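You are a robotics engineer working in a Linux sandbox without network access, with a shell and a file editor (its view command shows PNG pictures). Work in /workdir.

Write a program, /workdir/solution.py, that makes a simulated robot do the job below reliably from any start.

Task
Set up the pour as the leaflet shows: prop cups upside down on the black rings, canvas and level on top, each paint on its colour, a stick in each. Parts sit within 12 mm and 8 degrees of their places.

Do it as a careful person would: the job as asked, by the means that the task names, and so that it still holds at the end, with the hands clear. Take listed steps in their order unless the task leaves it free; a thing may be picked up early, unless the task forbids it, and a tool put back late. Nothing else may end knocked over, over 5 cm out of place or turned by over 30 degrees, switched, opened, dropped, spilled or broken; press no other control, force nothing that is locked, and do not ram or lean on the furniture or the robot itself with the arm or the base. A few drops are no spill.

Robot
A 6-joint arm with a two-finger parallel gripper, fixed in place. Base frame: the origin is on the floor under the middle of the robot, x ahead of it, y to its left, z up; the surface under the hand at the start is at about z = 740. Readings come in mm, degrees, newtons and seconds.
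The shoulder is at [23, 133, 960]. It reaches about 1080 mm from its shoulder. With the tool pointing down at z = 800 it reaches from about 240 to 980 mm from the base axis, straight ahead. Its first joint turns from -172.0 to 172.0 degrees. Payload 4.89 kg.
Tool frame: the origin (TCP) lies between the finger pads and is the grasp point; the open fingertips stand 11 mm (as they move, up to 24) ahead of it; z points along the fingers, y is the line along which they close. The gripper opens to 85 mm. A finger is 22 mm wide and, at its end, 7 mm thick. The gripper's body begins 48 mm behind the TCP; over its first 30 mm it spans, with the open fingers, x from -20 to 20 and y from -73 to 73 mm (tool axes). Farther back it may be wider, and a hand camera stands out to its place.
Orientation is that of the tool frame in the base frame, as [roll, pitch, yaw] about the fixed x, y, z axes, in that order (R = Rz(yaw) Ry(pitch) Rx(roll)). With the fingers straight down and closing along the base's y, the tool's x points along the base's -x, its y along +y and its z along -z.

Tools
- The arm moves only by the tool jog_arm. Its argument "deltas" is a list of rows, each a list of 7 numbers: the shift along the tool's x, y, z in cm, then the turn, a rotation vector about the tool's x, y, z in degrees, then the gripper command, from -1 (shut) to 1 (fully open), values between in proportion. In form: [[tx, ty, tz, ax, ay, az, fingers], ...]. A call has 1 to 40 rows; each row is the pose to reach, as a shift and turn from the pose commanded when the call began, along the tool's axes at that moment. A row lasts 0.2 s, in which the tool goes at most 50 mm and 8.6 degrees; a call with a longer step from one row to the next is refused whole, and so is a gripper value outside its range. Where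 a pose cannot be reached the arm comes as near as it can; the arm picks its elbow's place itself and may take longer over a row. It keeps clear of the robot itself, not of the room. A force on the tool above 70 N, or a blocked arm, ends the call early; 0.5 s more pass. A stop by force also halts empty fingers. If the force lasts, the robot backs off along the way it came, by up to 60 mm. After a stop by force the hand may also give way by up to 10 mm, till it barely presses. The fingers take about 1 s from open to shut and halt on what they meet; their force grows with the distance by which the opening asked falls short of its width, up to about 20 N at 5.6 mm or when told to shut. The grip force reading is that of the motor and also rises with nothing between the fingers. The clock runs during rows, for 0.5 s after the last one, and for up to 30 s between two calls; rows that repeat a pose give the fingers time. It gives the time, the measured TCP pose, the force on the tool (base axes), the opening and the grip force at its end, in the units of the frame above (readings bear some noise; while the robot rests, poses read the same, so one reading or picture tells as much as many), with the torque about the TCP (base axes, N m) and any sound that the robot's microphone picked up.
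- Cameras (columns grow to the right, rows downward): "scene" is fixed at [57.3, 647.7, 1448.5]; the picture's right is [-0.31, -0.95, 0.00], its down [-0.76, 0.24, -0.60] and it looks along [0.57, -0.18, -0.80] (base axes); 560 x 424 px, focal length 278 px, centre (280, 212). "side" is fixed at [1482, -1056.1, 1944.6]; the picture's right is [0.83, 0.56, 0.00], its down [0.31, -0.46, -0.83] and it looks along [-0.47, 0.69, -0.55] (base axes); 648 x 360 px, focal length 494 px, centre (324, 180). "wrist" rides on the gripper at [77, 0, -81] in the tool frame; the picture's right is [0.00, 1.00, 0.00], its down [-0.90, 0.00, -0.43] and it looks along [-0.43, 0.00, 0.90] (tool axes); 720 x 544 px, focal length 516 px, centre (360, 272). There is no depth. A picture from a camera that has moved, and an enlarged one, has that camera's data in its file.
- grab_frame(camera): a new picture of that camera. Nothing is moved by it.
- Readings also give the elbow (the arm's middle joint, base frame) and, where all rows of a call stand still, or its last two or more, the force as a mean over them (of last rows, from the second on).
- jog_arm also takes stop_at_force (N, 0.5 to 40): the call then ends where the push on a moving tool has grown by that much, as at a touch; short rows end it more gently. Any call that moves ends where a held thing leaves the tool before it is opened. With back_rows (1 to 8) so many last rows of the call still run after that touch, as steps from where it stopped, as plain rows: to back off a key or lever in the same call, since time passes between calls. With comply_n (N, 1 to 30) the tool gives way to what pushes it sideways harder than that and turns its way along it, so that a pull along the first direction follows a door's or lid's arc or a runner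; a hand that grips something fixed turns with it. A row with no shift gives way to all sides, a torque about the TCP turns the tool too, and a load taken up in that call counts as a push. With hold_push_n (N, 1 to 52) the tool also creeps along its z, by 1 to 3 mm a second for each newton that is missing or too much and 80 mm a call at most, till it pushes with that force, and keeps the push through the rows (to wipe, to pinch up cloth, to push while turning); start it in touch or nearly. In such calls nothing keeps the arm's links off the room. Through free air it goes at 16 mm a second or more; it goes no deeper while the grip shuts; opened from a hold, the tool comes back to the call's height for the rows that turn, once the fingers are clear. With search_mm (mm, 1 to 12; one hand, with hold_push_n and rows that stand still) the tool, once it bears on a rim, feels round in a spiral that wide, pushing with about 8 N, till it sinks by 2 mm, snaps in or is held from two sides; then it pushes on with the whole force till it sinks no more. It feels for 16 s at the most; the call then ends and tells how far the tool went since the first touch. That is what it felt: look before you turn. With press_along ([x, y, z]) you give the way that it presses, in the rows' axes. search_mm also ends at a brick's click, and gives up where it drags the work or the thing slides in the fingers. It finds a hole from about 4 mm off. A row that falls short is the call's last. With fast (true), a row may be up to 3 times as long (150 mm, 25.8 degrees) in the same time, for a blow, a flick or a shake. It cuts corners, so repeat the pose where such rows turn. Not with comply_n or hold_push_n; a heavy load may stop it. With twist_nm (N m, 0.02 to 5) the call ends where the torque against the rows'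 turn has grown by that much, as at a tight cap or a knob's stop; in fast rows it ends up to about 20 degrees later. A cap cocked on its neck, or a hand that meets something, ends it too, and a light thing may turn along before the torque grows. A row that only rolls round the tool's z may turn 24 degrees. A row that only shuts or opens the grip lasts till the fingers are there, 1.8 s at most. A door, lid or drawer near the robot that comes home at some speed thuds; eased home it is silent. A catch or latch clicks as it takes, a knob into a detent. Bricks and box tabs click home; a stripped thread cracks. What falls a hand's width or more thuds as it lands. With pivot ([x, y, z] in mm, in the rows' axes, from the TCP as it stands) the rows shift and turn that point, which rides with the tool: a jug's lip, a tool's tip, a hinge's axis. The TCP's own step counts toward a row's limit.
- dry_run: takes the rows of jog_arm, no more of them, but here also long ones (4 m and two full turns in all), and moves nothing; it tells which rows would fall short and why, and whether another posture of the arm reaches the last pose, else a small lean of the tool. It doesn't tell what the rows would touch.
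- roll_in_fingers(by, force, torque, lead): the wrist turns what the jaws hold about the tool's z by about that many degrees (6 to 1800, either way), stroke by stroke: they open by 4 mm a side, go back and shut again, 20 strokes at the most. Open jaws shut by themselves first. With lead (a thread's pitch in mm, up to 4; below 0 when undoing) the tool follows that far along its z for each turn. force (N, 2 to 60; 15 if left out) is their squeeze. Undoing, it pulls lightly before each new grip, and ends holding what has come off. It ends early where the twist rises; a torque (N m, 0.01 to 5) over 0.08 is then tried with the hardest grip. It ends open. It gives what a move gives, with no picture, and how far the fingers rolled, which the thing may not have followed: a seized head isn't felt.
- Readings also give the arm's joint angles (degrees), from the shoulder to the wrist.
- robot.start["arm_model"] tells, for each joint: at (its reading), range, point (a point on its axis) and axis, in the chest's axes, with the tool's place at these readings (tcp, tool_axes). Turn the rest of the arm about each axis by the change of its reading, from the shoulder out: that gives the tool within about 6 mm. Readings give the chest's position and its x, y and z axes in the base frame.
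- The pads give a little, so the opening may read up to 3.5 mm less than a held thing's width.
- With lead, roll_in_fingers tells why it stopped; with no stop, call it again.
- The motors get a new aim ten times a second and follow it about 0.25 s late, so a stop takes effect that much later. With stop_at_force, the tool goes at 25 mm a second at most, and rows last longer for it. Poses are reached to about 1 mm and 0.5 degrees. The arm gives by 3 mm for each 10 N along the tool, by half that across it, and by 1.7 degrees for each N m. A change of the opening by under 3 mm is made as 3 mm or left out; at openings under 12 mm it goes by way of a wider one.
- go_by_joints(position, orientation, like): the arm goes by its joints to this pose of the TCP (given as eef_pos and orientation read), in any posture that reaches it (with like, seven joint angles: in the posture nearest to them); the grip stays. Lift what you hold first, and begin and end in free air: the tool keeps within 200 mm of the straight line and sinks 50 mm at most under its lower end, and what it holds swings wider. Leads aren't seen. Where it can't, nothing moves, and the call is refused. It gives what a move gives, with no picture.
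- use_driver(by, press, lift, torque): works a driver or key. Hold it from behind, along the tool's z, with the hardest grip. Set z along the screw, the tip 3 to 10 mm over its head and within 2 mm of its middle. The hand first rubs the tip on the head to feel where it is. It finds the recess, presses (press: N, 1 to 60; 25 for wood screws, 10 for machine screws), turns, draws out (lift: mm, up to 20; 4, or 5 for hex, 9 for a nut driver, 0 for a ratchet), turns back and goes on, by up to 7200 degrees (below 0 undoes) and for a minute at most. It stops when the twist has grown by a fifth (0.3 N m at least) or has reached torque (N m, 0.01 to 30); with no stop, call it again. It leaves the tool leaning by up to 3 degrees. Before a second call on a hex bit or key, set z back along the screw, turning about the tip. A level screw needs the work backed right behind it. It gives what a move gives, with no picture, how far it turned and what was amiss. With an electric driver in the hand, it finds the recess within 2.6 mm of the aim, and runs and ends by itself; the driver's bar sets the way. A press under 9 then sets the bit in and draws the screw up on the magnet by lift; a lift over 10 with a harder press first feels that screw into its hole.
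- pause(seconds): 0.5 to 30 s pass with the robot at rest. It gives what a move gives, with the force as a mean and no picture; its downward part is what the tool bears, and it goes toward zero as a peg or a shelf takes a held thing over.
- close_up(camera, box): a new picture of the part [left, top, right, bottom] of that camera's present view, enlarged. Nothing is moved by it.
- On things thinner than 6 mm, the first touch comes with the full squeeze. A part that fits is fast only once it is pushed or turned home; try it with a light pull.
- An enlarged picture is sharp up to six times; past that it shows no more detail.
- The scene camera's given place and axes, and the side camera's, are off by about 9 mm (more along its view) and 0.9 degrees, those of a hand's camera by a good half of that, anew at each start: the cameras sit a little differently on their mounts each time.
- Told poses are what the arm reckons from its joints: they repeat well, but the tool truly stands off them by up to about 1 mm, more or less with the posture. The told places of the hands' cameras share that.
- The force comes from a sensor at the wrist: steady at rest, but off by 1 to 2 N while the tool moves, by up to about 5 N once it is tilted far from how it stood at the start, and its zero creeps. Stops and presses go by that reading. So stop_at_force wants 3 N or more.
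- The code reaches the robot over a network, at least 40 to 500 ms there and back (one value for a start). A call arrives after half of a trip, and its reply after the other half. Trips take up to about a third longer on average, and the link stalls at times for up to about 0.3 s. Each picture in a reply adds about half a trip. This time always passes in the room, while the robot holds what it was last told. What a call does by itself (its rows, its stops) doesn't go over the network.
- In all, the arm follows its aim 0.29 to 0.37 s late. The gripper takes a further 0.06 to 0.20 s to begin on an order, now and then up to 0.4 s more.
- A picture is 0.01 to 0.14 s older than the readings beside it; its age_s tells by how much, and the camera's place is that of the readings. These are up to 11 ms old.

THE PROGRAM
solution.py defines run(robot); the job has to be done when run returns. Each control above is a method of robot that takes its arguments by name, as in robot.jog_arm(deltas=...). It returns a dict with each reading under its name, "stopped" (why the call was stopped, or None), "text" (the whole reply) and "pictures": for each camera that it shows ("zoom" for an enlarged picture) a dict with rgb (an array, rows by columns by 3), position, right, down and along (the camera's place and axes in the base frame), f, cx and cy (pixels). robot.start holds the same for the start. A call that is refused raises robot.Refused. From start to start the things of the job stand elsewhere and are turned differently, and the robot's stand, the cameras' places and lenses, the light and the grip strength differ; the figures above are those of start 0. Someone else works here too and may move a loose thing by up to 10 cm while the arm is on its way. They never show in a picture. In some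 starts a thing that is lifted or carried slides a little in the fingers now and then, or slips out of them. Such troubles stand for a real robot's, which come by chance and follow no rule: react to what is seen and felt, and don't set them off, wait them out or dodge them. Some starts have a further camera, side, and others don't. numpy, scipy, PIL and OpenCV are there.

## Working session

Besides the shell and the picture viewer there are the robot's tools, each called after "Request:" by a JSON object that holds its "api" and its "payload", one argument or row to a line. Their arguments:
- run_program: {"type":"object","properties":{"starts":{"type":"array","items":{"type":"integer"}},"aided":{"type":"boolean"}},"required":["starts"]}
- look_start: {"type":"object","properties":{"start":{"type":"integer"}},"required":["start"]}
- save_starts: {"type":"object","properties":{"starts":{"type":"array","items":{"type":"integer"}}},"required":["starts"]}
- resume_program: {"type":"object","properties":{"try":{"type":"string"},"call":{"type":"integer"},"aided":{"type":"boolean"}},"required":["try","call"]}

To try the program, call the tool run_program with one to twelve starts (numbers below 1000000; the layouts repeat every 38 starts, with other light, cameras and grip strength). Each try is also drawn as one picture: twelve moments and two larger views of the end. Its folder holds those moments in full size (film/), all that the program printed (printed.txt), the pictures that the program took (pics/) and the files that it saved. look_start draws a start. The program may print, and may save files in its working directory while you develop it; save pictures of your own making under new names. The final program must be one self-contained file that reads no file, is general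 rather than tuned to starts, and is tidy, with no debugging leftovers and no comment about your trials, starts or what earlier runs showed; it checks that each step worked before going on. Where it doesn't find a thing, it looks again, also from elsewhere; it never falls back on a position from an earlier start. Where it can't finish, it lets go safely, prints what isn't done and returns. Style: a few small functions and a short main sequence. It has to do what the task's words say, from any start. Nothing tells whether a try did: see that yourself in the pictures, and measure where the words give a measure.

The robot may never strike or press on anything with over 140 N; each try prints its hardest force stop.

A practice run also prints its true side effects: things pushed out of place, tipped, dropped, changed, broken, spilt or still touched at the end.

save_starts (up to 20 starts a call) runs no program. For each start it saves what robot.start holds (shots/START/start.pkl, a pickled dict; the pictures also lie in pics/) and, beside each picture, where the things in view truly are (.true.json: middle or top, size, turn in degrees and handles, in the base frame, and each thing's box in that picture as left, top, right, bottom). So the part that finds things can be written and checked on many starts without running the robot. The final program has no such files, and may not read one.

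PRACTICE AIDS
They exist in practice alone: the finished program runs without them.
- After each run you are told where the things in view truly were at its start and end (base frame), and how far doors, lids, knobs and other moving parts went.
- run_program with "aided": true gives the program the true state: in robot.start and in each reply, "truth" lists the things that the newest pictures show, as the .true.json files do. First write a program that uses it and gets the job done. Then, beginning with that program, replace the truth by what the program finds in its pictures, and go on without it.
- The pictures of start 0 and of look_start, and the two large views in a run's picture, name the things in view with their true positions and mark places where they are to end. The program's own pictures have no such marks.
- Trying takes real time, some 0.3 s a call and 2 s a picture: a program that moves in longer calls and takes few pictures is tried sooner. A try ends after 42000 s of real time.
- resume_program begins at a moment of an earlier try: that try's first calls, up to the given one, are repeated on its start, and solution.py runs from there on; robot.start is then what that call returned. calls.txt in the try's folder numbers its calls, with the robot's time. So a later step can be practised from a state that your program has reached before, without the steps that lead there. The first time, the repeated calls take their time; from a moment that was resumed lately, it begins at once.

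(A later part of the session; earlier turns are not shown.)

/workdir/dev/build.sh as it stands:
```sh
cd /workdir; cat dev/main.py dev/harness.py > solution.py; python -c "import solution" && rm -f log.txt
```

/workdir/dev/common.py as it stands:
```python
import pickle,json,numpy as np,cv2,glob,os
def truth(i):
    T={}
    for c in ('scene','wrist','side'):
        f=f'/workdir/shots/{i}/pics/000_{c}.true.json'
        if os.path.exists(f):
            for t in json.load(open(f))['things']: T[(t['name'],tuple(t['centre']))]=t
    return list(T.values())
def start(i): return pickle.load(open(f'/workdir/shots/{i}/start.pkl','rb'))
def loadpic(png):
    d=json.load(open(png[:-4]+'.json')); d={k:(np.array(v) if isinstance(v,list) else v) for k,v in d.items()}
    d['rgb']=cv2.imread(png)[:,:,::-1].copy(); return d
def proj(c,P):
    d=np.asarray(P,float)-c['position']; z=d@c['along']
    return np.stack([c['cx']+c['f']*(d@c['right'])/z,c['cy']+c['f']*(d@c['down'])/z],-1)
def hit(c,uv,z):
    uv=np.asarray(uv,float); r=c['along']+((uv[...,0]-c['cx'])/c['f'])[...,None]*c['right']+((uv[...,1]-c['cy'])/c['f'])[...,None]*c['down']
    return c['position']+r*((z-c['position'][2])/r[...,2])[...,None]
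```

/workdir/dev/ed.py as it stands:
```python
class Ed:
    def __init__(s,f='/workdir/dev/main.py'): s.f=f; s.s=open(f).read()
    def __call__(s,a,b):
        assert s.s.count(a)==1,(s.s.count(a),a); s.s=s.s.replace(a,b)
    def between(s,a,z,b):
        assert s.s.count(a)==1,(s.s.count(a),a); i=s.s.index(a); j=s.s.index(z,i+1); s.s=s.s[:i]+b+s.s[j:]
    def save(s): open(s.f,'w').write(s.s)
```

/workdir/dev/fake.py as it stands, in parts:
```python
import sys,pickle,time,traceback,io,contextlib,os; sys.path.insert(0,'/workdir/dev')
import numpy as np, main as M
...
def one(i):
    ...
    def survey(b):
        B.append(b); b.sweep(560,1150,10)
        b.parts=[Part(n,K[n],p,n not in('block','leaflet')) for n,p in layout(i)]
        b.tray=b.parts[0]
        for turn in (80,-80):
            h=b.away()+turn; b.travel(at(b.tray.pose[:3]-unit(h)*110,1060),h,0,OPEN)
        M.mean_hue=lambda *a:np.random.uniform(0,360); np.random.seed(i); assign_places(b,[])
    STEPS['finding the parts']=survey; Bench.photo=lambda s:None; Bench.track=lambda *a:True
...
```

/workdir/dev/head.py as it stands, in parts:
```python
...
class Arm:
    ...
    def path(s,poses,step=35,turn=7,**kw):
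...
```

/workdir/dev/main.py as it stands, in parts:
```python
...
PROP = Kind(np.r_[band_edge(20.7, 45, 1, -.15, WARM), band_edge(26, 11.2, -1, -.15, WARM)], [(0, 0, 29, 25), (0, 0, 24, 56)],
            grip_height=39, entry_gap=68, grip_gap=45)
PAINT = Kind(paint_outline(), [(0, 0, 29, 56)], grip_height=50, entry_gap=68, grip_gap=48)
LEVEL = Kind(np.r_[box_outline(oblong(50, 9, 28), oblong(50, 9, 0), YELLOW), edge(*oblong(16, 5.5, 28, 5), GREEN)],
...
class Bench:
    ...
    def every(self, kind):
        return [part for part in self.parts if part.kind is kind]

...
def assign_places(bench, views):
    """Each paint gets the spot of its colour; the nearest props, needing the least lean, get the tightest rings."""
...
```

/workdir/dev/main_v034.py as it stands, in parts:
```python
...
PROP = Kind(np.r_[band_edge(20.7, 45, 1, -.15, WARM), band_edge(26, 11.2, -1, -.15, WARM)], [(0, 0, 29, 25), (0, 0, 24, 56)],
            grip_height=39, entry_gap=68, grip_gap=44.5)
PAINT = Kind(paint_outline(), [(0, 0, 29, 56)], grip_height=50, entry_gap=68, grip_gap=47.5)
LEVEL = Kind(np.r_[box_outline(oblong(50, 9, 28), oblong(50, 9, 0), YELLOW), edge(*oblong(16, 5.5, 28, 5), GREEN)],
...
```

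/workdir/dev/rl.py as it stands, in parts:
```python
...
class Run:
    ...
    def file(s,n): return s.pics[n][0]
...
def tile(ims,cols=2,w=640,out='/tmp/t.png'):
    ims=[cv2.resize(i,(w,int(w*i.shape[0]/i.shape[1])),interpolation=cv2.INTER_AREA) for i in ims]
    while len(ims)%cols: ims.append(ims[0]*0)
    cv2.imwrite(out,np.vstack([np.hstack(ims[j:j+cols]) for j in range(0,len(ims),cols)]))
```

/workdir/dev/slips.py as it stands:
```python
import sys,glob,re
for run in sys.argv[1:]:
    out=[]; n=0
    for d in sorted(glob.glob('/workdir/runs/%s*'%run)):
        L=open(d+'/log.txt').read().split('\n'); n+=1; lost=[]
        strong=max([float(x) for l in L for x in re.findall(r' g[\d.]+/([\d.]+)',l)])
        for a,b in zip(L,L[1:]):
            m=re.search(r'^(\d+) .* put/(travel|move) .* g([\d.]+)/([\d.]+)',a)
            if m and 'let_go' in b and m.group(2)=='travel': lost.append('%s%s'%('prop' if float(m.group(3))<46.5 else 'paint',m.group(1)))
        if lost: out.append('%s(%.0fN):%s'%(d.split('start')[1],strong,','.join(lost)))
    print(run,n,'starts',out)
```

```bash
cd /workdir && cat > /tmp/e.py <<'EOF'
import sys; sys.path.insert(0,'/workdir/dev')
from ed import Ed
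rep=Ed()
rep("grip_height=39, entry_gap=68, grip_gap=45","grip_height=39, entry_gap=68, grip_gap=44.5")
rep("grip_height=50, entry_gap=68, grip_gap=48","grip_height=50, entry_gap=68, grip_gap=47.5")
rep.save()
f=Ed('/workdir/dev/fake.py')
f("M.mean_hue=lambda *a:np.random.uniform(0,360); np.random.seed(i); assign_places(b,[])",
  "Bench.match_colour=lambda *a:None; np.random.seed(i)\n        class V: sample=lambda *a:[0]\n        assign_places(b,[V()]); c=b.every(PAINT); b.parts=[p for p in b.parts if p.kind is not PAINT]+[c[j] for j in np.random.permutation(4)]")
f.save()
EOF
python /tmp/e.py; sed -n 60,100p dev/fake.py; cat dev/fakeall.sh; timeout 570 bash dev/fakeall.sh 0 37 2>&1 | tail -30
```

```text
    STEPS['finding the parts']=survey; Bench.photo=lambda s:None; Bench.track=lambda *a:True
    def search(k,v,c,*a): r.stick=True; return [(c.copy(),1)]
    Kind.search=search
    st=M.plan_grip; jw=M.jaws; tr=Bench.travel; hi=[]
    def stance(b,part):
        o=st(b,part); (h,l),(h2,_)=o; goal=b.goal(part)
        if abs(l)>24 and not part.sits_at(goal): L.append('%s:%d>%d/%d'%(part.name[:3],wrap(h-bearing(part.pose)),wrap(h2-bearing(goal)),l))
        return o
    sk=[]
    def jaws(b,pose,off,skew,*a): sk.append(skew); return jw(b,pose,off,skew,*a)
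    pt=M.put; g=np.random.default_rng(i); T=[]
    def put(b,part):
        if os.environ.get('TOP') and part.kind in TOPPLED:
            old=part.pose.copy()
            for _ in range(99):
                t=g.uniform(0,1); q=old*(1-t)+b.goal(part)*t+np.r_[g.uniform(-50,50,2),0,0]; q[2]=b.ground(q); q[3]=g.uniform(0,360)
                if not any(o.covers(q,36) for o in b.parts if o is not part and o is not b.tray): break
            part.pose,part.toppled=q,True
            try: pt(b,part); T.append('+'); return
            except Unfinished as e:
                T.append('[%s r%d y%d %s]'%(part.name[:3],np.hypot(*q[:2]),wrap(q[3]-bearing(q)),str(e)[:16])); part.pose,part.toppled=old,False
                b.arm.move(at(b.arm.p,900),gap=68)
        pt(b,part)
    M.put=put
    M.plan_grip=stance; M.jaws=jaws; t0=time.time(); o=io.StringIO()
    with contextlib.redirect_stdout(o): M.run(r)
    M.plan_grip=st; M.jaws=jw; M.put=pt; L=T or L; L=[''.join(L)] if T else L; o=o.getvalue().strip()
    print(i,'ok' if 'set up' in o else 'FAIL '+o.split('. Not done: ')[0][16:]+' @'+o.split('Not done: ')[1].split(';')[0],'%.0fs'%(time.time()-t0),'skew',sk[-1:],' '.join(dict.fromkeys(L)),r.notes[:1] or '',flush=True)
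    return B[0]
if __name__=='__main__':
    for i in map(int,sys.argv[1:]): one(i)
cd /workdir; export OMP_NUM_THREADS=1 OPENBLAS_NUM_THREADS=1 MALLOC_TRIM_THRESHOLD_=1000000000 MALLOC_MMAP_THRESHOLD_=1000000000
(python dev/fake.py $(seq $1 2 $2) > /tmp/a.txt 2>&1 &  python dev/fake.py $(seq $(($1+1)) 2 $2) > /tmp/b.txt 2>&1; wait); cat /tmp/a.txt /tmp/b.txt | sort -n > /tmp/fake_$1.txt; wc -l < /tmp/fake_$1.txt; grep -E "FAIL|short|Error" /tmp/fake_$1.txt | cut -c1-220
38
```

```bash
cd /workdir && bash dev/build.sh && cp dev/main.py dev/main_v042.py
```

```text
(no output)
```

Request:
{"api": "run_program", "payload": {
  "starts": [167,168,169,170,171,172,173,174,175,176,177,178]
}}

```text
start 167: the program ran to its end; ended at 810 s after 327 calls; force stops 0; side effects: none; picture: runs/042_start167/film.png
truly, at the start (base frame, mm): marked pouring tray middle [496.0, 410.0, 746.0], turned 122.0 degrees; empty prop cup middle [344.0, 663.0, 768.0], turned -53.0 degrees; empty prop cup middle [279.0, 729.0, 768.0], turned -40.0 degrees; empty prop cup middle [496.0, 763.0, 768.0], turned -8.0 degrees; empty prop cup middle [324.0, 833.0, 768.0], turned -62.0 degrees; oblong blank canvas middle [180.0, 610.0, 788.0], turned -61.0 degrees; pocket level middle [552.0, 659.0, 754.0], turned 128.0 degrees; pink banded cup middle [633.0, 93.0, 768.0], turned 62.0 degrees; blue banded cup middle [761.0, 128.0, 768.0], turned 131.0 degrees; purple banded cup middle [883.0, 63.0, 768.0], turned 77.0 degrees; teal banded cup middle [711.0, 195.0, 768.0], turned -140.0 degrees; canvas rest block middle [180.0, 610.0, 760.0], turned -61.0 degrees
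truly, at the end (base frame, mm): marked pouring tray middle [496.0, 410.0, 746.0], turned 122.0 degrees; empty prop cup middle [450.0, 377.0, 772.0], turned -76.0 degrees; empty prop cup middle [547.0, 438.0, 772.0], turned -69.0 degrees; empty prop cup middle [635.0, 298.0, 772.0], turned -39.0 degrees; empty prop cup middle [538.0, 236.0, 772.0], turned -102.0 degrees; oblong blank canvas middle [542.0, 336.0, 809.0], turned -58.0 degrees; pocket level middle [540.0, 339.0, 831.0], turned 122.0 degrees; pink banded cup middle [408.0, 454.0, 772.0], turned 98.0 degrees; short stir stick middle [481.0, 499.0, 795.0], turned -147.0 degrees; blue banded cup middle [366.0, 522.0, 772.0], turned -160.0 degrees; short stir stick middle [439.0, 566.0, 795.0], turned -149.0 degrees; purple banded cup middle [496.0, 509.0, 772.0], turned 108.0 degrees; short stir stick middle [392.0, 444.0, 794.0], turned -149.0 degrees; teal banded cup middle [454.0, 576.0, 772.0], turned -65.0 degrees; short stir stick middle [351.0, 511.0, 795.0], turned -148.0 degrees; canvas rest block middle [179.0, 611.0, 760.0], turned -61.0 degrees
The pour is set up.

start 168: the program ran to its end; ended at 697 s after 327 calls; force stops 0; side effects: none; picture: runs/042_start168/film.png
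truly, at the start (base frame, mm): marked pouring tray middle [362.0, 437.0, 746.0], turned -38.0 degrees; empty prop cup middle [239.0, 696.0, 768.0], turned -42.0 degrees; empty prop cup middle [160.0, 774.0, 768.0], turned -48.0 degrees; empty prop cup middle [303.0, 776.0, 768.0], turned -39.0 degrees; empty prop cup middle [217.0, 869.0, 768.0], turned -17.0 degrees; oblong blank canvas middle [52.0, 663.0, 788.0], turned -61.0 degrees; pocket level middle [727.0, 431.0, 754.0], turned 110.0 degrees; pink banded cup middle [862.0, 198.0, 768.0], turned -109.0 degrees; short stir stick middle [663.0, 357.0, 803.0], turned -39.0 degrees; blue banded cup middle [705.0, 30.0, 768.0], turned -157.0 degrees; short stir stick middle [695.0, 332.0, 803.0], turned -39.0 degrees; purple banded cup middle [561.0, 184.0, 768.0], turned -71.0 degrees; short stir stick middle [723.0, 309.0, 803.0], turned 141.0 degrees; teal banded cup middle [666.0, 233.0, 768.0], turned -156.0 degrees; short stir stick middle [755.0, 284.0, 803.0], turned 141.0 degrees
truly, at the end (base frame, mm): marked pouring tray middle [362.0, 437.0, 746.0], turned -38.0 degrees; empty prop cup middle [194.0, 496.0, 772.0], turned -41.0 degrees; empty prop cup middle [265.0, 586.0, 772.0], turned -64.0 degrees; empty prop cup middle [325.0, 393.0, 772.0], turned -53.0 degrees; empty prop cup middle [395.0, 483.0, 772.0], turned -39.0 degrees; oblong blank canvas middle [299.0, 487.0, 809.0], turned -37.0 degrees; pocket level middle [297.0, 489.0, 831.0], turned 141.0 degrees; pink banded cup middle [461.0, 425.0, 772.0], turned -80.0 degrees; short stir stick middle [409.0, 358.0, 794.0], turned 48.0 degrees; blue banded cup middle [524.0, 376.0, 772.0], turned -156.0 degrees; short stir stick middle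 [470.0, 309.0, 795.0], turned 52.0 degrees; purple banded cup middle [397.0, 345.0, 772.0], turned -42.0 degrees; short stir stick middle [473.0, 438.0, 795.0], turned 50.0 degrees; teal banded cup middle [459.0, 295.0, 772.0], turned -173.0 degrees; short stir stick middle [535.0, 390.0, 795.0], turned 51.0 degrees; stick holder middle [705.0, 324.0, 758.0], turned -39.0 degrees
The pour is set up.

start 169: the program ran to its end; ended at 821 s after 379 calls; force stops 0; side effects: none; picture: runs/042_start169/film.png
truly, at the start (base frame, mm): marked pouring tray middle [439.0, 515.0, 746.0], turned -49.0 degrees; empty prop cup middle [446.0, 769.0, 768.0], turned -30.0 degrees; empty prop cup middle [267.0, 810.0, 768.0], turned -44.0 degrees; empty prop cup middle [418.0, 884.0, 768.0], turned -73.0 degrees; empty prop cup middle [310.0, 922.0, 768.0], turned -53.0 degrees; oblong blank canvas middle [154.0, 742.0, 788.0], turned -46.0 degrees; pocket level middle [594.0, 632.0, 754.0], turned -79.0 degrees; pink banded cup middle [675.0, 202.0, 768.0], turned 120.0 degrees; short stir stick middle [802.0, 418.0, 803.0], turned -73.0 degrees; blue banded cup middle [601.0, 274.0, 768.0], turned 91.0 degrees; short stir stick middle [813.0, 380.0, 803.0], turned -73.0 degrees; purple banded cup middle [651.0, 345.0, 768.0], turned 130.0 degrees; short stir stick middle [824.0, 345.0, 803.0], turned 107.0 degrees; teal banded cup middle [779.0, 159.0, 768.0], turned 47.0 degrees; short stir stick middle [836.0, 307.0, 803.0], turned 107.0 degrees; canvas rest block middle [154.0, 742.0, 760.0], turned -46.0 degrees
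truly, at the end (base frame, mm): marked pouring tray middle [439.0, 515.0, 746.0], turned -49.0 degrees; empty prop cup middle [373.0, 679.0, 772.0], turned -29.0 degrees; empty prop cup middle [287.0, 605.0, 772.0], turned -30.0 degrees; empty prop cup middle [481.0, 554.0, 772.0], turned -86.0 degrees; empty prop cup middle [395.0, 480.0, 772.0], turned -76.0 degrees; oblong blank canvas middle [388.0, 579.0, 809.0], turned -49.0 degrees; pocket level middle [385.0, 580.0, 831.0], turned -49.0 degrees; pink banded cup middle [534.0, 484.0, 772.0], turned 144.0 degrees; short stir stick middle [468.0, 427.0, 795.0], turned 41.0 degrees; blue banded cup middle [586.0, 425.0, 772.0], turned 61.0 degrees; short stir stick middle [521.0, 369.0, 795.0], turned 41.0 degrees; purple banded cup middle [454.0, 416.0, 772.0], turned 139.0 degrees; short stir stick middle [549.0, 495.0, 795.0], turned 39.0 degrees; teal banded cup middle [507.0, 358.0, 772.0], turned 23.0 degrees; short stir stick middle [600.0, 437.0, 795.0], turned 44.0 degrees
The pour is set up.

start 170: the program ran to its end; ended at 710 s after 325 calls; force stops 0; side effects: none; picture: runs/042_start170/film.png
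truly, at the start (base frame, mm): marked pouring tray middle [544.0, 494.0, 746.0], turned -50.0 degrees; empty prop cup middle [391.0, 737.0, 768.0], turned -39.0 degrees; empty prop cup middle [319.0, 792.0, 768.0], turned -12.0 degrees; empty prop cup middle [452.0, 791.0, 768.0], turned -34.0 degrees; empty prop cup middle [378.0, 869.0, 768.0], turned -31.0 degrees; oblong blank canvas middle [230.0, 691.0, 788.0], turned -45.0 degrees; pocket level middle [852.0, 438.0, 754.0], turned -36.0 degrees; pink banded cup middle [763.0, 82.0, 768.0], turned 133.0 degrees; blue banded cup middle [714.0, 148.0, 768.0], turned 51.0 degrees; purple banded cup middle [955.0, 212.0, 768.0], turned -5.0 degrees; teal banded cup middle [761.0, 237.0, 768.0], turned 138.0 degrees
truly, at the end (base frame, mm): marked pouring tray middle [544.0, 494.0, 746.0], turned -50.0 degrees; empty prop cup middle [392.0, 584.0, 772.0], turned -39.0 degrees; empty prop cup middle [478.0, 658.0, 772.0], turned -29.0 degrees; empty prop cup middle [499.0, 458.0, 772.0], turned -50.0 degrees; empty prop cup middle [586.0, 532.0, 772.0], turned -54.0 degrees; oblong blank canvas middle [492.0, 559.0, 809.0], turned -49.0 degrees; pocket level middle [489.0, 559.0, 831.0], turned 131.0 degrees; pink banded cup middle [638.0, 462.0, 772.0], turned 178.0 degrees; short stir stick middle [573.0, 407.0, 795.0], turned 38.0 degrees; blue banded cup middle [689.0, 403.0, 772.0], turned 29.0 degrees; short stir stick middle [623.0, 349.0, 795.0], turned 48.0 degrees; purple banded cup middle [559.0, 395.0, 772.0], turned 56.0 degrees; short stir stick middle [652.0, 473.0, 794.0], turned 42.0 degrees; teal banded cup middle [611.0, 335.0, 772.0], turned 115.0 degrees; short stir stick middle [702.0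, 415.0, 794.0], turned 43.0 degrees; stick holder middle [838.0, 308.0, 758.0], turned -32.0 degrees
The pour is set up.

start 171: the program ran to its end; ended at 801 s after 325 calls; force stops 0; side effects: none; picture: runs/042_start171/film.png
truly, at the start (base frame, mm): marked pouring tray middle [432.0, 459.0, 746.0], turned -47.0 degrees; empty prop cup middle [289.0, 698.0, 768.0], turned -38.0 degrees; empty prop cup middle [228.0, 768.0, 768.0], turned -38.0 degrees; empty prop cup middle [414.0, 756.0, 768.0], turned -60.0 degrees; empty prop cup middle [330.0, 872.0, 768.0], turned -46.0 degrees; oblong blank canvas middle [151.0, 632.0, 788.0], turned -38.0 degrees; pocket level middle [501.0, 677.0, 754.0], turned -79.0 degrees; pink banded cup middle [687.0, 160.0, 768.0], turned -5.0 degrees; short stir stick middle [714.0, 350.0, 803.0], turned -66.0 degrees; blue banded cup middle [610.0, 236.0, 768.0], turned 67.0 degrees; short stir stick middle [730.0, 314.0, 803.0], turned -66.0 degrees; purple banded cup middle [645.0, 41.0, 768.0], turned 10.0 degrees; short stir stick middle [745.0, 280.0, 803.0], turned 114.0 degrees; teal banded cup middle [845.0, 383.0, 768.0], turned 108.0 degrees; short stir stick middle [762.0, 244.0, 803.0], turned 114.0 degrees; stick holder middle [738.0, 297.0, 758.0], turned -66.0 degrees
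truly, at the end (base frame, mm): marked pouring tray middle [432.0, 459.0, 746.0], turned -47.0 degrees; empty prop cup middle [275.0, 541.0, 772.0], turned -44.0 degrees; empty prop cup middle [359.0, 620.0, 772.0], turned -52.0 degrees; empty prop cup middle [390.0, 422.0, 772.0], turned -75.0 degrees; empty prop cup middle [473.0, 499.0, 772.0], turned -69.0 degrees; oblong blank canvas middle [376.0, 521.0, 809.0], turned -45.0 degrees; pocket level middle [374.0, 522.0, 831.0], turned -47.0 degrees; pink banded cup middle [529.0, 433.0, 772.0], turned 25.0 degrees; short stir stick middle [466.0, 373.0, 795.0], turned 42.0 degrees; blue banded cup middle [584.0, 375.0, 772.0], turned 45.0 degrees; short stir stick middle [523.0, 315.0, 794.0], turned 40.0 degrees; purple banded cup middle [453.0, 361.0, 772.0], turned 47.0 degrees; short stir stick middle [542.0, 445.0, 795.0], turned 45.0 degrees; teal banded cup middle [509.0, 303.0, 772.0], turned 77.0 degrees; short stir stick middle [597.0, 387.0, 795.0], turned 44.0 degrees; stick holder middle [738.0, 296.0, 758.0], turned -66.0 degrees
The pour is set up.

start 172: the program ran to its end; ended at 699 s after 328 calls; force stops 0; side effects: none; picture: runs/042_start172/film.png
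truly, at the start (base frame, mm): marked pouring tray middle [444.0, 496.0, 746.0], turned -50.0 degrees; empty prop cup middle [323.0, 763.0, 768.0], turned -43.0 degrees; empty prop cup middle [231.0, 854.0, 768.0], turned -46.0 degrees; empty prop cup middle [414.0, 799.0, 768.0], turned -55.0 degrees; empty prop cup middle [410.0, 966.0, 768.0], turned -71.0 degrees; oblong blank canvas middle [168.0, 677.0, 788.0], turned -72.0 degrees; pocket level middle [638.0, 638.0, 754.0], turned 143.0 degrees; pink banded cup middle [899.0, 372.0, 768.0], turned 50.0 degrees; short stir stick middle [739.0, 394.0, 803.0], turned -48.0 degrees; blue banded cup middle [789.0, 182.0, 768.0], turned -164.0 degrees; short stir stick middle [766.0, 364.0, 803.0], turned -48.0 degrees; purple banded cup middle [810.0, 450.0, 768.0], turned 168.0 degrees; short stir stick middle [790.0, 337.0, 803.0], turned 132.0 degrees; teal banded cup middle [576.0, 233.0, 768.0], turned -82.0 degrees; short stir stick middle [817.0, 307.0, 803.0], turned 132.0 degrees; stick holder middle [778.0, 351.0, 758.0], turned -48.0 degrees
truly, at the end (base frame, mm): marked pouring tray middle [444.0, 496.0, 746.0], turned -50.0 degrees; empty prop cup middle [292.0, 589.0, 772.0], turned -11.0 degrees; empty prop cup middle [381.0, 661.0, 772.0], turned -61.0 degrees; empty prop cup middle [398.0, 461.0, 772.0], turned -71.0 degrees; empty prop cup middle [487.0, 533.0, 772.0], turned -86.0 degrees; oblong blank canvas middle [392.0, 559.0, 809.0], turned -50.0 degrees; pocket level middle [389.0, 562.0, 831.0], turned -51.0 degrees; pink banded cup middle [539.0, 465.0, 772.0], turned 57.0 degrees; short stir stick middle [473.0, 408.0, 795.0], turned 39.0 degrees; blue banded cup middle [590.0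, 402.0, 772.0], turned 175.0 degrees; short stir stick middle [522.0, 346.0, 795.0], turned 41.0 degrees; purple banded cup middle [459.0, 397.0, 772.0], turned 175.0 degrees; short stir stick middle [552.0, 477.0, 795.0], turned 41.0 degrees; teal banded cup middle [508.0, 335.0, 772.0], turned -110.0 degrees; short stir stick middle [605.0, 412.0, 795.0], turned 38.0 degrees
The pour is set up.

start 173: the program ran to its end; ended at 729 s after 343 calls; force stops 0; side effects: none; picture: runs/042_start173/film.png
truly, at the start (base frame, mm): marked pouring tray middle [522.0, 403.0, 746.0], turned -44.0 degrees; empty prop cup middle [352.0, 640.0, 768.0], turned -45.0 degrees; empty prop cup middle [304.0, 714.0, 768.0], turned -45.0 degrees; empty prop cup middle [424.0, 711.0, 768.0], turned -41.0 degrees; empty prop cup middle [388.0, 806.0, 768.0], turned -69.0 degrees; oblong blank canvas middle [242.0, 556.0, 788.0], turned -40.0 degrees; pocket level middle [460.0, 229.0, 754.0], turned 142.0 degrees; pink banded cup middle [818.0, 234.0, 768.0], turned 53.0 degrees; short stir stick middle [720.0, 125.0, 803.0], turned -18.0 degrees; blue banded cup middle [714.0, 19.0, 768.0], turned -46.0 degrees; short stir stick middle [758.0, 113.0, 803.0], turned -18.0 degrees; purple banded cup middle [821.0, 441.0, 768.0], turned -24.0 degrees; short stir stick middle [793.0, 102.0, 803.0], turned 162.0 degrees; teal banded cup middle [853.0, -21.0, 768.0], turned -102.0 degrees; short stir stick middle [831.0, 90.0, 803.0], turned 162.0 degrees; canvas rest block middle [242.0, 556.0, 760.0], turned -40.0 degrees
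truly, at the end (base frame, mm): marked pouring tray middle [522.0, 403.0, 746.0], turned -44.0 degrees; empty prop cup middle [361.0, 480.0, 772.0], turned -31.0 degrees; empty prop cup middle [439.0, 561.0, 772.0], turned -59.0 degrees; empty prop cup middle [481.0, 365.0, 772.0], turned -57.0 degrees; empty prop cup middle [560.0, 447.0, 772.0], turned -90.0 degrees; oblong blank canvas middle [462.0, 462.0, 809.0], turned -43.0 degrees; pocket level middle [460.0, 461.0, 831.0], turned 136.0 degrees; pink banded cup middle [620.0, 382.0, 772.0], turned 68.0 degrees; short stir stick middle [560.0, 319.0, 794.0], turned 44.0 degrees; blue banded cup middle [678.0, 327.0, 772.0], turned -47.0 degrees; short stir stick middle [616.0, 264.0, 795.0], turned 47.0 degrees; purple banded cup middle [546.0, 306.0, 772.0], turned -22.0 degrees; short stir stick middle [631.0, 397.0, 794.0], turned 49.0 degrees; teal banded cup middle [605.0, 250.0, 772.0], turned -102.0 degrees; short stir stick middle [690.0, 340.0, 795.0], turned 48.0 degrees; stick holder middle [780.0, 106.0, 758.0], turned -18.0 degrees
The pour is set up.

start 174: the program ran to its end; ended at 683 s after 328 calls; force stops 0; side effects: none; picture: runs/042_start174/film.png
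truly, at the start (base frame, mm): marked pouring tray middle [468.0, 476.0, 746.0], turned -43.0 degrees; empty prop cup middle [322.0, 729.0, 768.0], turned -42.0 degrees; empty prop cup middle [218.0, 822.0, 768.0], turned -43.0 degrees; empty prop cup middle [464.0, 725.0, 768.0], turned -36.0 degrees; empty prop cup middle [413.0, 879.0, 768.0], turned -74.0 degrees; oblong blank canvas middle [162.0, 692.0, 788.0], turned -51.0 degrees; pocket level middle [573.0, 645.0, 754.0], turned 179.0 degrees; pink banded cup middle [735.0, 187.0, 768.0], turned -102.0 degrees; short stir stick middle [736.0, 330.0, 803.0], turned -46.0 degrees; blue banded cup middle [906.0, 213.0, 768.0], turned -63.0 degrees; purple banded cup middle [587.0, 211.0, 768.0], turned -50.0 degrees; teal banded cup middle [757.0, 439.0, 768.0], turned 25.0 degrees; short stir stick middle [817.0, 247.0, 803.0], turned 134.0 degrees; stick holder middle [777.0, 289.0, 758.0], turned -46.0 degrees
truly, at the end (base frame, mm): marked pouring tray middle [468.0, 476.0, 746.0], turned -43.0 degrees; empty prop cup middle [306.0, 548.0, 772.0], turned -48.0 degrees; empty prop cup middle [385.0, 633.0, 772.0], turned -46.0 degrees; empty prop cup middle [427.0, 436.0, 772.0], turned -44.0 degrees; empty prop cup middle [506.0, 519.0, 772.0], turned -92.0 degrees; oblong blank canvas middle [408.0, 534.0, 809.0], turned -43.0 degrees; pocket level middle [404.0, 534.0, 831.0], turned -43.0 degrees; pink banded cup middle [566.0, 457.0, 772.0], turned -80.0 degrees; short stir stick middle [507.0, 393.0, 795.0], turned 46.0 degrees; blue banded cup middle [625.0, 400.0, 772.0], turned -77.0 degrees; short stir stick middle [565.0, 338.0, 795.0], turned 46.0 degrees; purple banded cup middle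 [495.0, 379.0, 772.0], turned -36.0 degrees; short stir stick middle [578.0, 470.0, 795.0], turned 48.0 degrees; teal banded cup middle [553.0, 325.0, 772.0], turned -4.0 degrees; short stir stick middle [637.0, 414.0, 795.0], turned 47.0 degrees; stick holder middle [773.0, 292.0, 758.0], turned -45.0 degrees
The pour is set up.

start 175: the program ran to its end; ended at 716 s after 324 calls; force stops 0; side effects: none; picture: runs/042_start175/film.png
truly, at the start (base frame, mm): marked pouring tray middle [517.0, 433.0, 746.0], turned -46.0 degrees; empty prop cup middle [366.0, 670.0, 768.0], turned -57.0 degrees; empty prop cup middle [294.0, 757.0, 768.0], turned -57.0 degrees; empty prop cup middle [535.0, 681.0, 768.0], turned -17.0 degrees; empty prop cup middle [328.0, 844.0, 768.0], turned -39.0 degrees; oblong blank canvas middle [248.0, 587.0, 788.0], turned -54.0 degrees; pocket level middle [851.0, 391.0, 754.0], turned 177.0 degrees; pink banded cup middle [954.0, 151.0, 768.0], turned -178.0 degrees; short stir stick middle [770.0, 295.0, 803.0], turned -34.0 degrees; blue banded cup middle [618.0, 166.0, 768.0], turned 52.0 degrees; short stir stick middle [803.0, 273.0, 803.0], turned -34.0 degrees; purple banded cup middle [688.0, 212.0, 768.0], turned -42.0 degrees; short stir stick middle [834.0, 253.0, 803.0], turned 146.0 degrees; teal banded cup middle [861.0, 95.0, 768.0], turned 87.0 degrees; short stir stick middle [867.0, 231.0, 803.0], turned 146.0 degrees; canvas rest block middle [248.0, 587.0, 760.0], turned -54.0 degrees
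truly, at the end (base frame, mm): marked pouring tray middle [517.0, 433.0, 746.0], turned -46.0 degrees; empty prop cup middle [359.0, 515.0, 772.0], turned -13.0 degrees; empty prop cup middle [442.0, 593.0, 772.0], turned -74.0 degrees; empty prop cup middle [474.0, 394.0, 772.0], turned -25.0 degrees; empty prop cup middle [556.0, 473.0, 772.0], turned -61.0 degrees; oblong blank canvas middle [461.0, 494.0, 809.0], turned -46.0 degrees; pocket level middle [458.0, 494.0, 831.0], turned -46.0 degrees; pink banded cup middle [612.0, 406.0, 772.0], turned -156.0 degrees; short stir stick middle [552.0, 347.0, 795.0], turned 42.0 degrees; blue banded cup middle [669.0, 349.0, 772.0], turned 28.0 degrees; short stir stick middle [607.0, 289.0, 794.0], turned 42.0 degrees; purple banded cup middle [538.0, 335.0, 772.0], turned -28.0 degrees; short stir stick middle [625.0, 419.0, 795.0], turned 44.0 degrees; teal banded cup middle [593.0, 277.0, 772.0], turned 79.0 degrees; short stir stick middle [682.0, 361.0, 794.0], turned 45.0 degrees; stick holder middle [820.0, 262.0, 758.0], turned -34.0 degrees
The pour is set up.

start 176: the program ran to its end; ended at 695 s after 328 calls; force stops 0; side effects: none; picture: runs/042_start176/film.png
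truly, at the start (base frame, mm): marked pouring tray middle [490.0, 483.0, 746.0], turned -44.0 degrees; empty prop cup middle [324.0, 734.0, 768.0], turned -33.0 degrees; empty prop cup middle [222.0, 810.0, 768.0], turned -77.0 degrees; empty prop cup middle [421.0, 787.0, 768.0], turned -31.0 degrees; empty prop cup middle [395.0, 917.0, 768.0], turned -28.0 degrees; oblong blank canvas middle [186.0, 644.0, 788.0], turned -48.0 degrees; pocket level middle [723.0, 488.0, 754.0], turned -35.0 degrees; pink banded cup middle [700.0, 201.0, 768.0], turned -53.0 degrees; short stir stick middle [711.0, 320.0, 803.0], turned -44.0 degrees; blue banded cup middle [891.0, 388.0, 768.0], turned 147.0 degrees; short stir stick middle [740.0, 293.0, 803.0], turned -44.0 degrees; purple banded cup middle [935.0, 277.0, 768.0], turned 10.0 degrees; short stir stick middle [767.0, 267.0, 803.0], turned 136.0 degrees; teal banded cup middle [863.0, 144.0, 768.0], turned 161.0 degrees; short stir stick middle [796.0, 240.0, 803.0], turned 136.0 degrees; stick holder middle [754.0, 280.0, 758.0], turned -44.0 degrees
truly, at the end (base frame, mm): marked pouring tray middle [490.0, 483.0, 746.0], turned -44.0 degrees; empty prop cup middle [329.0, 559.0, 772.0], turned -42.0 degrees; empty prop cup middle [408.0, 640.0, 772.0], turned -92.0 degrees; empty prop cup middle [449.0, 443.0, 772.0], turned -46.0 degrees; empty prop cup middle [527.0, 524.0, 772.0], turned -43.0 degrees; oblong blank canvas middle [430.0, 543.0, 809.0], turned -43.0 degrees; pocket level middle [431.0, 542.0, 831.0], turned 136.0 degrees; pink banded cup middle [586.0, 460.0, 772.0], turned -29.0 degrees; short stir stick middle [528.0, 398.0, 795.0], turned 45.0 degrees; blue banded cup middle [643.0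, 407.0, 772.0], turned 126.0 degrees; short stir stick middle [584.0, 344.0, 795.0], turned 45.0 degrees; purple banded cup middle [515.0, 385.0, 772.0], turned 63.0 degrees; short stir stick middle [600.0, 472.0, 795.0], turned 45.0 degrees; teal banded cup middle [570.0, 332.0, 772.0], turned 146.0 degrees; short stir stick middle [656.0, 420.0, 795.0], turned 47.0 degrees; stick holder middle [751.0, 283.0, 758.0], turned -44.0 degrees
The pour is set up.

start 177: the program ran to its end; ended at 731 s after 351 calls; force stops 0; side effects: none; picture: runs/042_start177/film.png
truly, at the start (base frame, mm): marked pouring tray middle [410.0, 458.0, 746.0], turned -38.0 degrees; empty prop cup middle [233.0, 696.0, 768.0], turned -51.0 degrees; empty prop cup middle [170.0, 753.0, 768.0], turned -57.0 degrees; empty prop cup middle [279.0, 771.0, 768.0], turned -28.0 degrees; empty prop cup middle [218.0, 864.0, 768.0], turned -46.0 degrees; oblong blank canvas middle [122.0, 589.0, 788.0], turned -52.0 degrees; pocket level middle [769.0, 444.0, 754.0], turned -113.0 degrees; pink banded cup middle [508.0, 120.0, 768.0], turned -46.0 degrees; blue banded cup middle [641.0, 123.0, 768.0], turned -98.0 degrees; purple banded cup middle [785.0, 316.0, 768.0], turned -42.0 degrees; teal banded cup middle [803.0, 109.0, 768.0], turned -103.0 degrees
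truly, at the end (base frame, mm): marked pouring tray middle [410.0, 458.0, 746.0], turned -38.0 degrees; empty prop cup middle [241.0, 518.0, 772.0], turned -44.0 degrees; empty prop cup middle [312.0, 607.0, 772.0], turned -71.0 degrees; empty prop cup middle [371.0, 416.0, 772.0], turned -44.0 degrees; empty prop cup middle [442.0, 504.0, 772.0], turned -77.0 degrees; oblong blank canvas middle [344.0, 510.0, 809.0], turned -38.0 degrees; pocket level middle [341.0, 511.0, 831.0], turned -39.0 degrees; pink banded cup middle [507.0, 447.0, 772.0], turned -16.0 degrees; short stir stick middle [456.0, 377.0, 794.0], turned 47.0 degrees; blue banded cup middle [570.0, 396.0, 772.0], turned -106.0 degrees; short stir stick middle [515.0, 329.0, 795.0], turned 53.0 degrees; purple banded cup middle [443.0, 364.0, 772.0], turned -20.0 degrees; short stir stick middle [518.0, 461.0, 795.0], turned 53.0 degrees; teal banded cup middle [505.0, 314.0, 772.0], turned -100.0 degrees; short stir stick middle [579.0, 412.0, 794.0], turned 56.0 degrees; stick holder middle [694.0, 257.0, 758.0], turned -45.0 degrees
The pour is set up.

start 178: the program ran to its end; ended at 858 s after 377 calls; force stops 0; side effects: none; picture: runs/042_start178/film.png
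truly, at the start (base frame, mm): marked pouring tray middle [443.0, 351.0, 746.0], turned -44.0 degrees; empty prop cup middle [437.0, 641.0, 768.0], turned -27.0 degrees; empty prop cup middle [240.0, 702.0, 768.0], turned -51.0 degrees; empty prop cup middle [400.0, 734.0, 768.0], turned -23.0 degrees; empty prop cup middle [287.0, 805.0, 768.0], turned -68.0 degrees; oblong blank canvas middle [139.0, 606.0, 788.0], turned -51.0 degrees; pocket level middle [591.0, 522.0, 754.0], turned 105.0 degrees; pink banded cup middle [685.0, -32.0, 768.0], turned -120.0 degrees; short stir stick middle [685.0, 221.0, 803.0], turned -34.0 degrees; blue banded cup middle [595.0, 63.0, 768.0], turned -176.0 degrees; short stir stick middle [718.0, 199.0, 803.0], turned -34.0 degrees; purple banded cup middle [691.0, 382.0, 768.0], turned -113.0 degrees; short stir stick middle [749.0, 178.0, 803.0], turned 146.0 degrees; teal banded cup middle [875.0, 89.0, 768.0], turned -159.0 degrees; short stir stick middle [782.0, 156.0, 803.0], turned 146.0 degrees; stick holder middle [733.0, 189.0, 758.0], turned -34.0 degrees
truly, at the end (base frame, mm): marked pouring tray middle [443.0, 351.0, 746.0], turned -44.0 degrees; empty prop cup middle [361.0, 508.0, 772.0], turned -26.0 degrees; empty prop cup middle [282.0, 425.0, 772.0], turned -82.0 degrees; empty prop cup middle [403.0, 312.0, 772.0], turned -9.0 degrees; empty prop cup middle [482.0, 394.0, 772.0], turned -98.0 degrees; oblong blank canvas middle [383.0, 408.0, 809.0], turned -42.0 degrees; pocket level middle [380.0, 411.0, 831.0], turned 136.0 degrees; pink banded cup middle [541.0, 329.0, 772.0], turned -91.0 degrees; short stir stick middle [483.0, 268.0, 794.0], turned 45.0 degrees; blue banded cup middle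 [599.0, 273.0, 772.0], turned 179.0 degrees; short stir stick middle [540.0, 211.0, 795.0], turned 45.0 degrees; purple banded cup middle [470.0, 255.0, 772.0], turned -98.0 degrees; short stir stick middle [554.0, 342.0, 795.0], turned 45.0 degrees; teal banded cup middle [528.0, 198.0, 772.0], turned -166.0 degrees; short stir stick middle [610.0, 287.0, 795.0], turned 49.0 degrees; stick holder middle [736.0, 187.0, 758.0], turned -34.0 degrees
The pour is set up.
```

```bash
cd /workdir && cp dev/main.py solution.py; python dev/sum.py 042; grep -h FINAL runs/042*/log.txt; python dev/slips.py 042; grep -h ' hue ' runs/042*/log.txt | awk '{print $3}' | sort -n | uniq -c | tr '\n' ' '
```

```text
042_start167 n 327 takes 21  |  | low 92:pro.35
042_start168 n 327 takes 21  |  
042_start169 n 379 takes 27  | 46 prop cup d142.4 s0.00; 49 prop cup d93.2 s0.42; 248 STOP put/travel g49.1/4.9; 258 paint cup d17.1 s0.52 | low 27:pro.36 46:pro.00
042_start170 n 325 takes 21  |  
042_start171 n 325 takes 21  | 41 STOP put/move g45.8/2.0 | low 51:pro.36 93:pro.35
042_start172 n 328 takes 21  |  | low 50:pro.35 92:lev.34
042_start173 n 343 takes 23  | 174 STOP put/travel g48.0/0.1; 180 paint cup TOPPLED d17.8 s0.44 | low 50:pro.35 183:pai.34
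042_start174 n 328 takes 21  | 95 prop cup d56.7 s0.58 | low 27:pro.37 71:pro.31
042_start175 n 324 takes 21  |  | low 50:pro.34 92:pro.31
042_start176 n 328 takes 21  | 207 paint cup d76.7 s0.57 
042_start177 n 351 takes 23  | 104 STOP put/travel g44.0/1.6; 209 paint cup d60.8 s0.57 | low 50:pro.33
042_start178 n 377 takes 27  | 39 STOP put/travel g44.9/0.1; 46 prop cup d21.0 s0.57; 58 STOP put/move g45.5/1.7; 99 STOP put/travel g38.5/0.1; 105 prop cup d44.8 s0.05; 115 STOP put/travel g44.9/0.0; 121 prop cup d12.7 s0.45 | low 105:pro.05 108:pro.13 142:pro.31
  FINAL stirrers [0.48 0.50 0.74 0.78] off [2.1 1.9 2.2 2.5 2.8 1.1 1.1 2.1 1.8 2.1]
  FINAL stirrers [0.77 0.59 0.56 0.61] off [1.7 1.3 1.4 0.6 3.7 1.0 0.6 0.8 0.5 0.1]
  FINAL stirrers [0.80 0.70 0.64 0.74] off [1.4 1.0 0.8 1.0 4.6 1.8 1.5 1.3 0.7 0.5]
  FINAL stirrers [0.79 0.59 0.59 0.65] off [0.5 1.0 1.0 0.3 3.6 0.5 1.0 1.1 1.6 1.8]
  FINAL stirrers [0.80 0.63 0.59 0.67] off [0.5 1.2 0.6 0.8 2.2 0.9 0.7 0.8 0.5 0.6]
  FINAL stirrers [0.79 0.69 0.61 0.73] off [0.8 0.6 0.7 0.5 3.1 1.6 0.2 2.2 0.9 0.8]
  FINAL stirrers [0.80 0.71 0.62 0.75] off [2.0 0.8 1.5 1.7 1.6 1.4 0.7 1.4 0.6 0.9]
  FINAL stirrers [0.80 0.67 0.59 0.69] off [0.4 1.9 0.6 1.0 3.2 1.3 0.7 0.0 1.2 1.9]
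  FINAL stirrers [0.79 0.66 0.58 0.67] off [0.6 0.3 1.2 0.7 3.3 0.9 0.2 0.5 2.0 0.9]
  FINAL stirrers [0.79 0.68 0.61 0.70] off [0.7 1.1 0.5 1.2 2.2 2.7 1.2 1.5 1.2 1.3]
  FINAL stirrers [0.79 0.69 0.61 0.72] off [1.3 1.3 1.5 1.5 1.0 2.1 0.1 0.9 1.7 0.8]
  FINAL stirrers [0.80 0.69 0.60 0.69] off [1.3 1.0 1.5 1.7 3.4 1.5 1.2 2.7 1.5 2.1]
042 12 starts ['169(33N):prop39', '173(29N):paint174', '178(26N):prop39,prop99,prop115']
      3 -4       8 -3       7 -2      11 -1       2 -0       2 0       4 1       1 2      16 3      28 4      21 5      21 6      15 7       6 8       2 9       1 999 
```

```bash
cd /workdir; show(){ awk -v a=$2 -v b=$3 '/^[0-9]+ /{n=$1} n>=a&&n<=b' runs/042_start$1/log.txt | grep -v 'pau0\|let_go/grip\|hover/move' | cut -c1-150; echo; }; show 169 30 62; show 178 92 122; cat > /tmp/v.py <<'EOF'
import sys; sys.path.insert(0,'/workdir/dev')
from rl import *
ims=[]
for name,a,b in (('042_start169',40,53),('042_start173',175,184),('042_start178',100,122)):
    R=Run(name)
    for n in R.pics:
        if a<=n<=b: im=cv2.imread(R.file(n)); cv2.putText(im,name[-3:]+':'+str(n),(10,40),0,1.2,(0,255,255),3); ims.append(im)
tile(ims,3,440)
EOF
python /tmp/v.py
```

```text
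30 t111 jog14 put/hover/travel [268 810 829] [-180 -0 -117] F [-0.1 0.0 0.1] g68.4/0.1  
32 PIC put/hover/look
    saw prop cup [267.9 810.6 740.0 0.0] d0.1 s0.54 
33 t114 jog2 put/take/move [268 811 831] [180 -0 -117] F [0.2 0.1 0.0] g68.4/0.1  
34 t117 jog7 put/take/move [268 810 779] [180 -0 -117] F [-0.1 0.3 0.6] g68.4/0.0  
35 t125 jog25 put/take/grip [268 810 778] [180 -0 -117] F [0.0 0.5 0.6] g45.5/1.9  
36 t126 jog1 put/take/grip [268 810 778] [180 -0 -117] F [-0.2 0.5 0.7] g46.0/1.2  
39 t132 jog16 put/travel [288 606 805] [-180 0 -117] F [-0.2 0.4 -0.2] g45.2/0.1  
43 t137 jog4 put/let_go/move [288 607 846] [-180 0 -116] F [0.4 0.4 -0.2] g68.1/0.1  
44 t139 jog5 put/hover/travel [288 606 830] [-180 0 -117] F [0.1 0.3 -0.1] g68.1/0.0  
46 PIC put/hover/look
    saw prop cup [325.0 743.5 740.0 91.7] d142.4 s0.00 JUMP
47 t145 jog12 put/hover/travel [325 744 830] [180 -0 -124] F [-0.1 0.2 -0.4] g68.1/0.0  
49 PIC put/hover/look
    saw prop cup [315.1 836.2 740.0 91.7] d93.2 s0.42 JUMP
50 t150 jog10 put/hover/travel [315 836 829] [-180 0 -117] F [0.0 -0.3 -0.1] g68.1/0.1  
52 PIC put/hover/look
    saw prop cup [315.8 836.5 740.0 91.7] d0.8 s0.52 
53 t153 jog2 put/take/move [316 836 830] [180 -0 -117] F [0.3 0.1 -0.2] g68.1/0.1  
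54 t156 jog7 put/take/move [315 837 779] [180 -0 -117] F [0.3 0.6 0.2] g68.1/0.0  
55 t162 jog25 put/take/grip [315 837 778] [180 -0 -117] F [0.4 0.4 0.2] g45.5/2.1 STOP:stopped in row 25: the held thing left the tool; the commanded 
56 t163 jog1 put/take/grip [315 837 779] [180 -0 -117] F [0.5 0.1 0.1] g45.2/1.4  
59 t170 jog17 put/travel [288 606 805] [180 0 -117] F [0.2 0.4 -0.5] g45.2/0.9  
60 t171 jog2 put/move [287 606 797] [180 -0 -117] F [0.1 0.2 -0.2] g45.2/0.6  
61 t174 jog12 put/move [288 606 782] [180 -0 -117] F [0.3 0.4 1.0] g45.2/1.4  

92 PIC put/hover/look
    saw prop cup [399.9 732.9 740.0 0.0] d0.5 s0.55 
93 t238 jog2 put/take/move [400 733 830] [-180 -0 -118] F [-0.1 -0.4 0.3] g68.4/0.0  
94 t241 jog7 put/take/move [400 733 779] [-180 -0 -118] F [0.1 -0.2 -0.1] g68.4/0.1  
95 t247 jog25 put/take/grip [400 733 779] [-180 -0 -119] F [0.1 0.0 0.7] g45.5/1.4  
96 t248 jog1 put/take/grip [400 733 779] [-180 -0 -119] F [0.0 -0.3 0.8] g45.5/1.0  
99 t255 jog28 put/travel [437 507 805] [180 0 -125] F [0.2 -0.5 0.2] g38.5/0.1 STOP:stopped in row 16: the held thing left the tool; the commanded pos
103 t260 jog4 put/let_go/move [437 507 845] [180 0 -125] F [-0.3 -0.1 -0.2] g68.4/0.0  
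104 t264 jog15 put/overlook/inspect/travel [354 340 1052] [-180 0 -134] F [0.2 -0.1 0.3] g85.1/0.1  
105 PIC put/overlook/inspect/look
    saw tray [442.5 350.5 744.0 316.4] d0.1 s0.75 
    saw prop cup [282.4 424.3 744.0 316.4] d0.3 s0.40 
    saw prop cup [360.6 506.8 744.0 316.4] d0.3 s0.46 
    saw level [591.0 520.1 740.0 106.2] d0.3 s0.48 
    saw prop cup [447.1 551.0 740.0 48.7] d44.8 s0.05 JUMP
106 t271 jog17 put/hover/travel [447 551 831] [-180 -0 -134] F [-0.5 0.0 0.1] g68.4/0.1  
108 PIC put/hover/look
    saw prop cup [447.8 553.0 740.0 44.0] d2.1 s0.13 
109 t274 jog2 put/take/move [449 554 830] [-180 -0 -134] F [0.0 -0.5 0.1] g68.4/0.0  
110 t278 jog7 put/take/move [447 553 779] [-180 -0 -134] F [-0.1 0.2 0.2] g68.4/0.0  
111 t289 jog25 put/take/grip [447 553 780] [180 0 -134] F [0.1 0.2 0.7] g46.0/2.1  
112 t290 jog1 put/take/grip [447 553 780] [180 0 -134] F [0.2 0.2 0.8] g46.0/2.0  
115 t296 jog18 put/travel [403 318 807] [-180 -0 -141] F [0.0 0.6 0.0] g44.9/0.0 STOP:stopped in row 17: the held thing left the tool; the commanded p
119 t302 jog4 put/let_go/move [402 318 847] [-180 -0 -141] F [0.2 0.2 0.0] g68.0/0.0  
120 t305 jog10 put/overlook/inspect/travel [337 245 1052] [180 0 -133] F [0.1 0.4 0.0] g84.7/0.1  
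121 PIC put/overlook/inspect/look
    saw tray [442.4 350.6 744.0 316.3] d0.1 s0.73 
    saw paint cup [690.9 380.6 740.0 0.0] d0.5 s0.58 
    saw prop cup [282.1 423.9 744.0 316.4] d0.5 s0.50 
    saw level [591.4 520.3 740.0 107.2] d0.5 s0.44 
    saw prop cup [412.1 326.4 744.0 46.4] d12.7 s0.45 JUMP
122 t310 jog11 put/hover/travel [413 325 830] [180 -0 -141] F [-0.2 0.2 0.1] g68.0/0.0  
```

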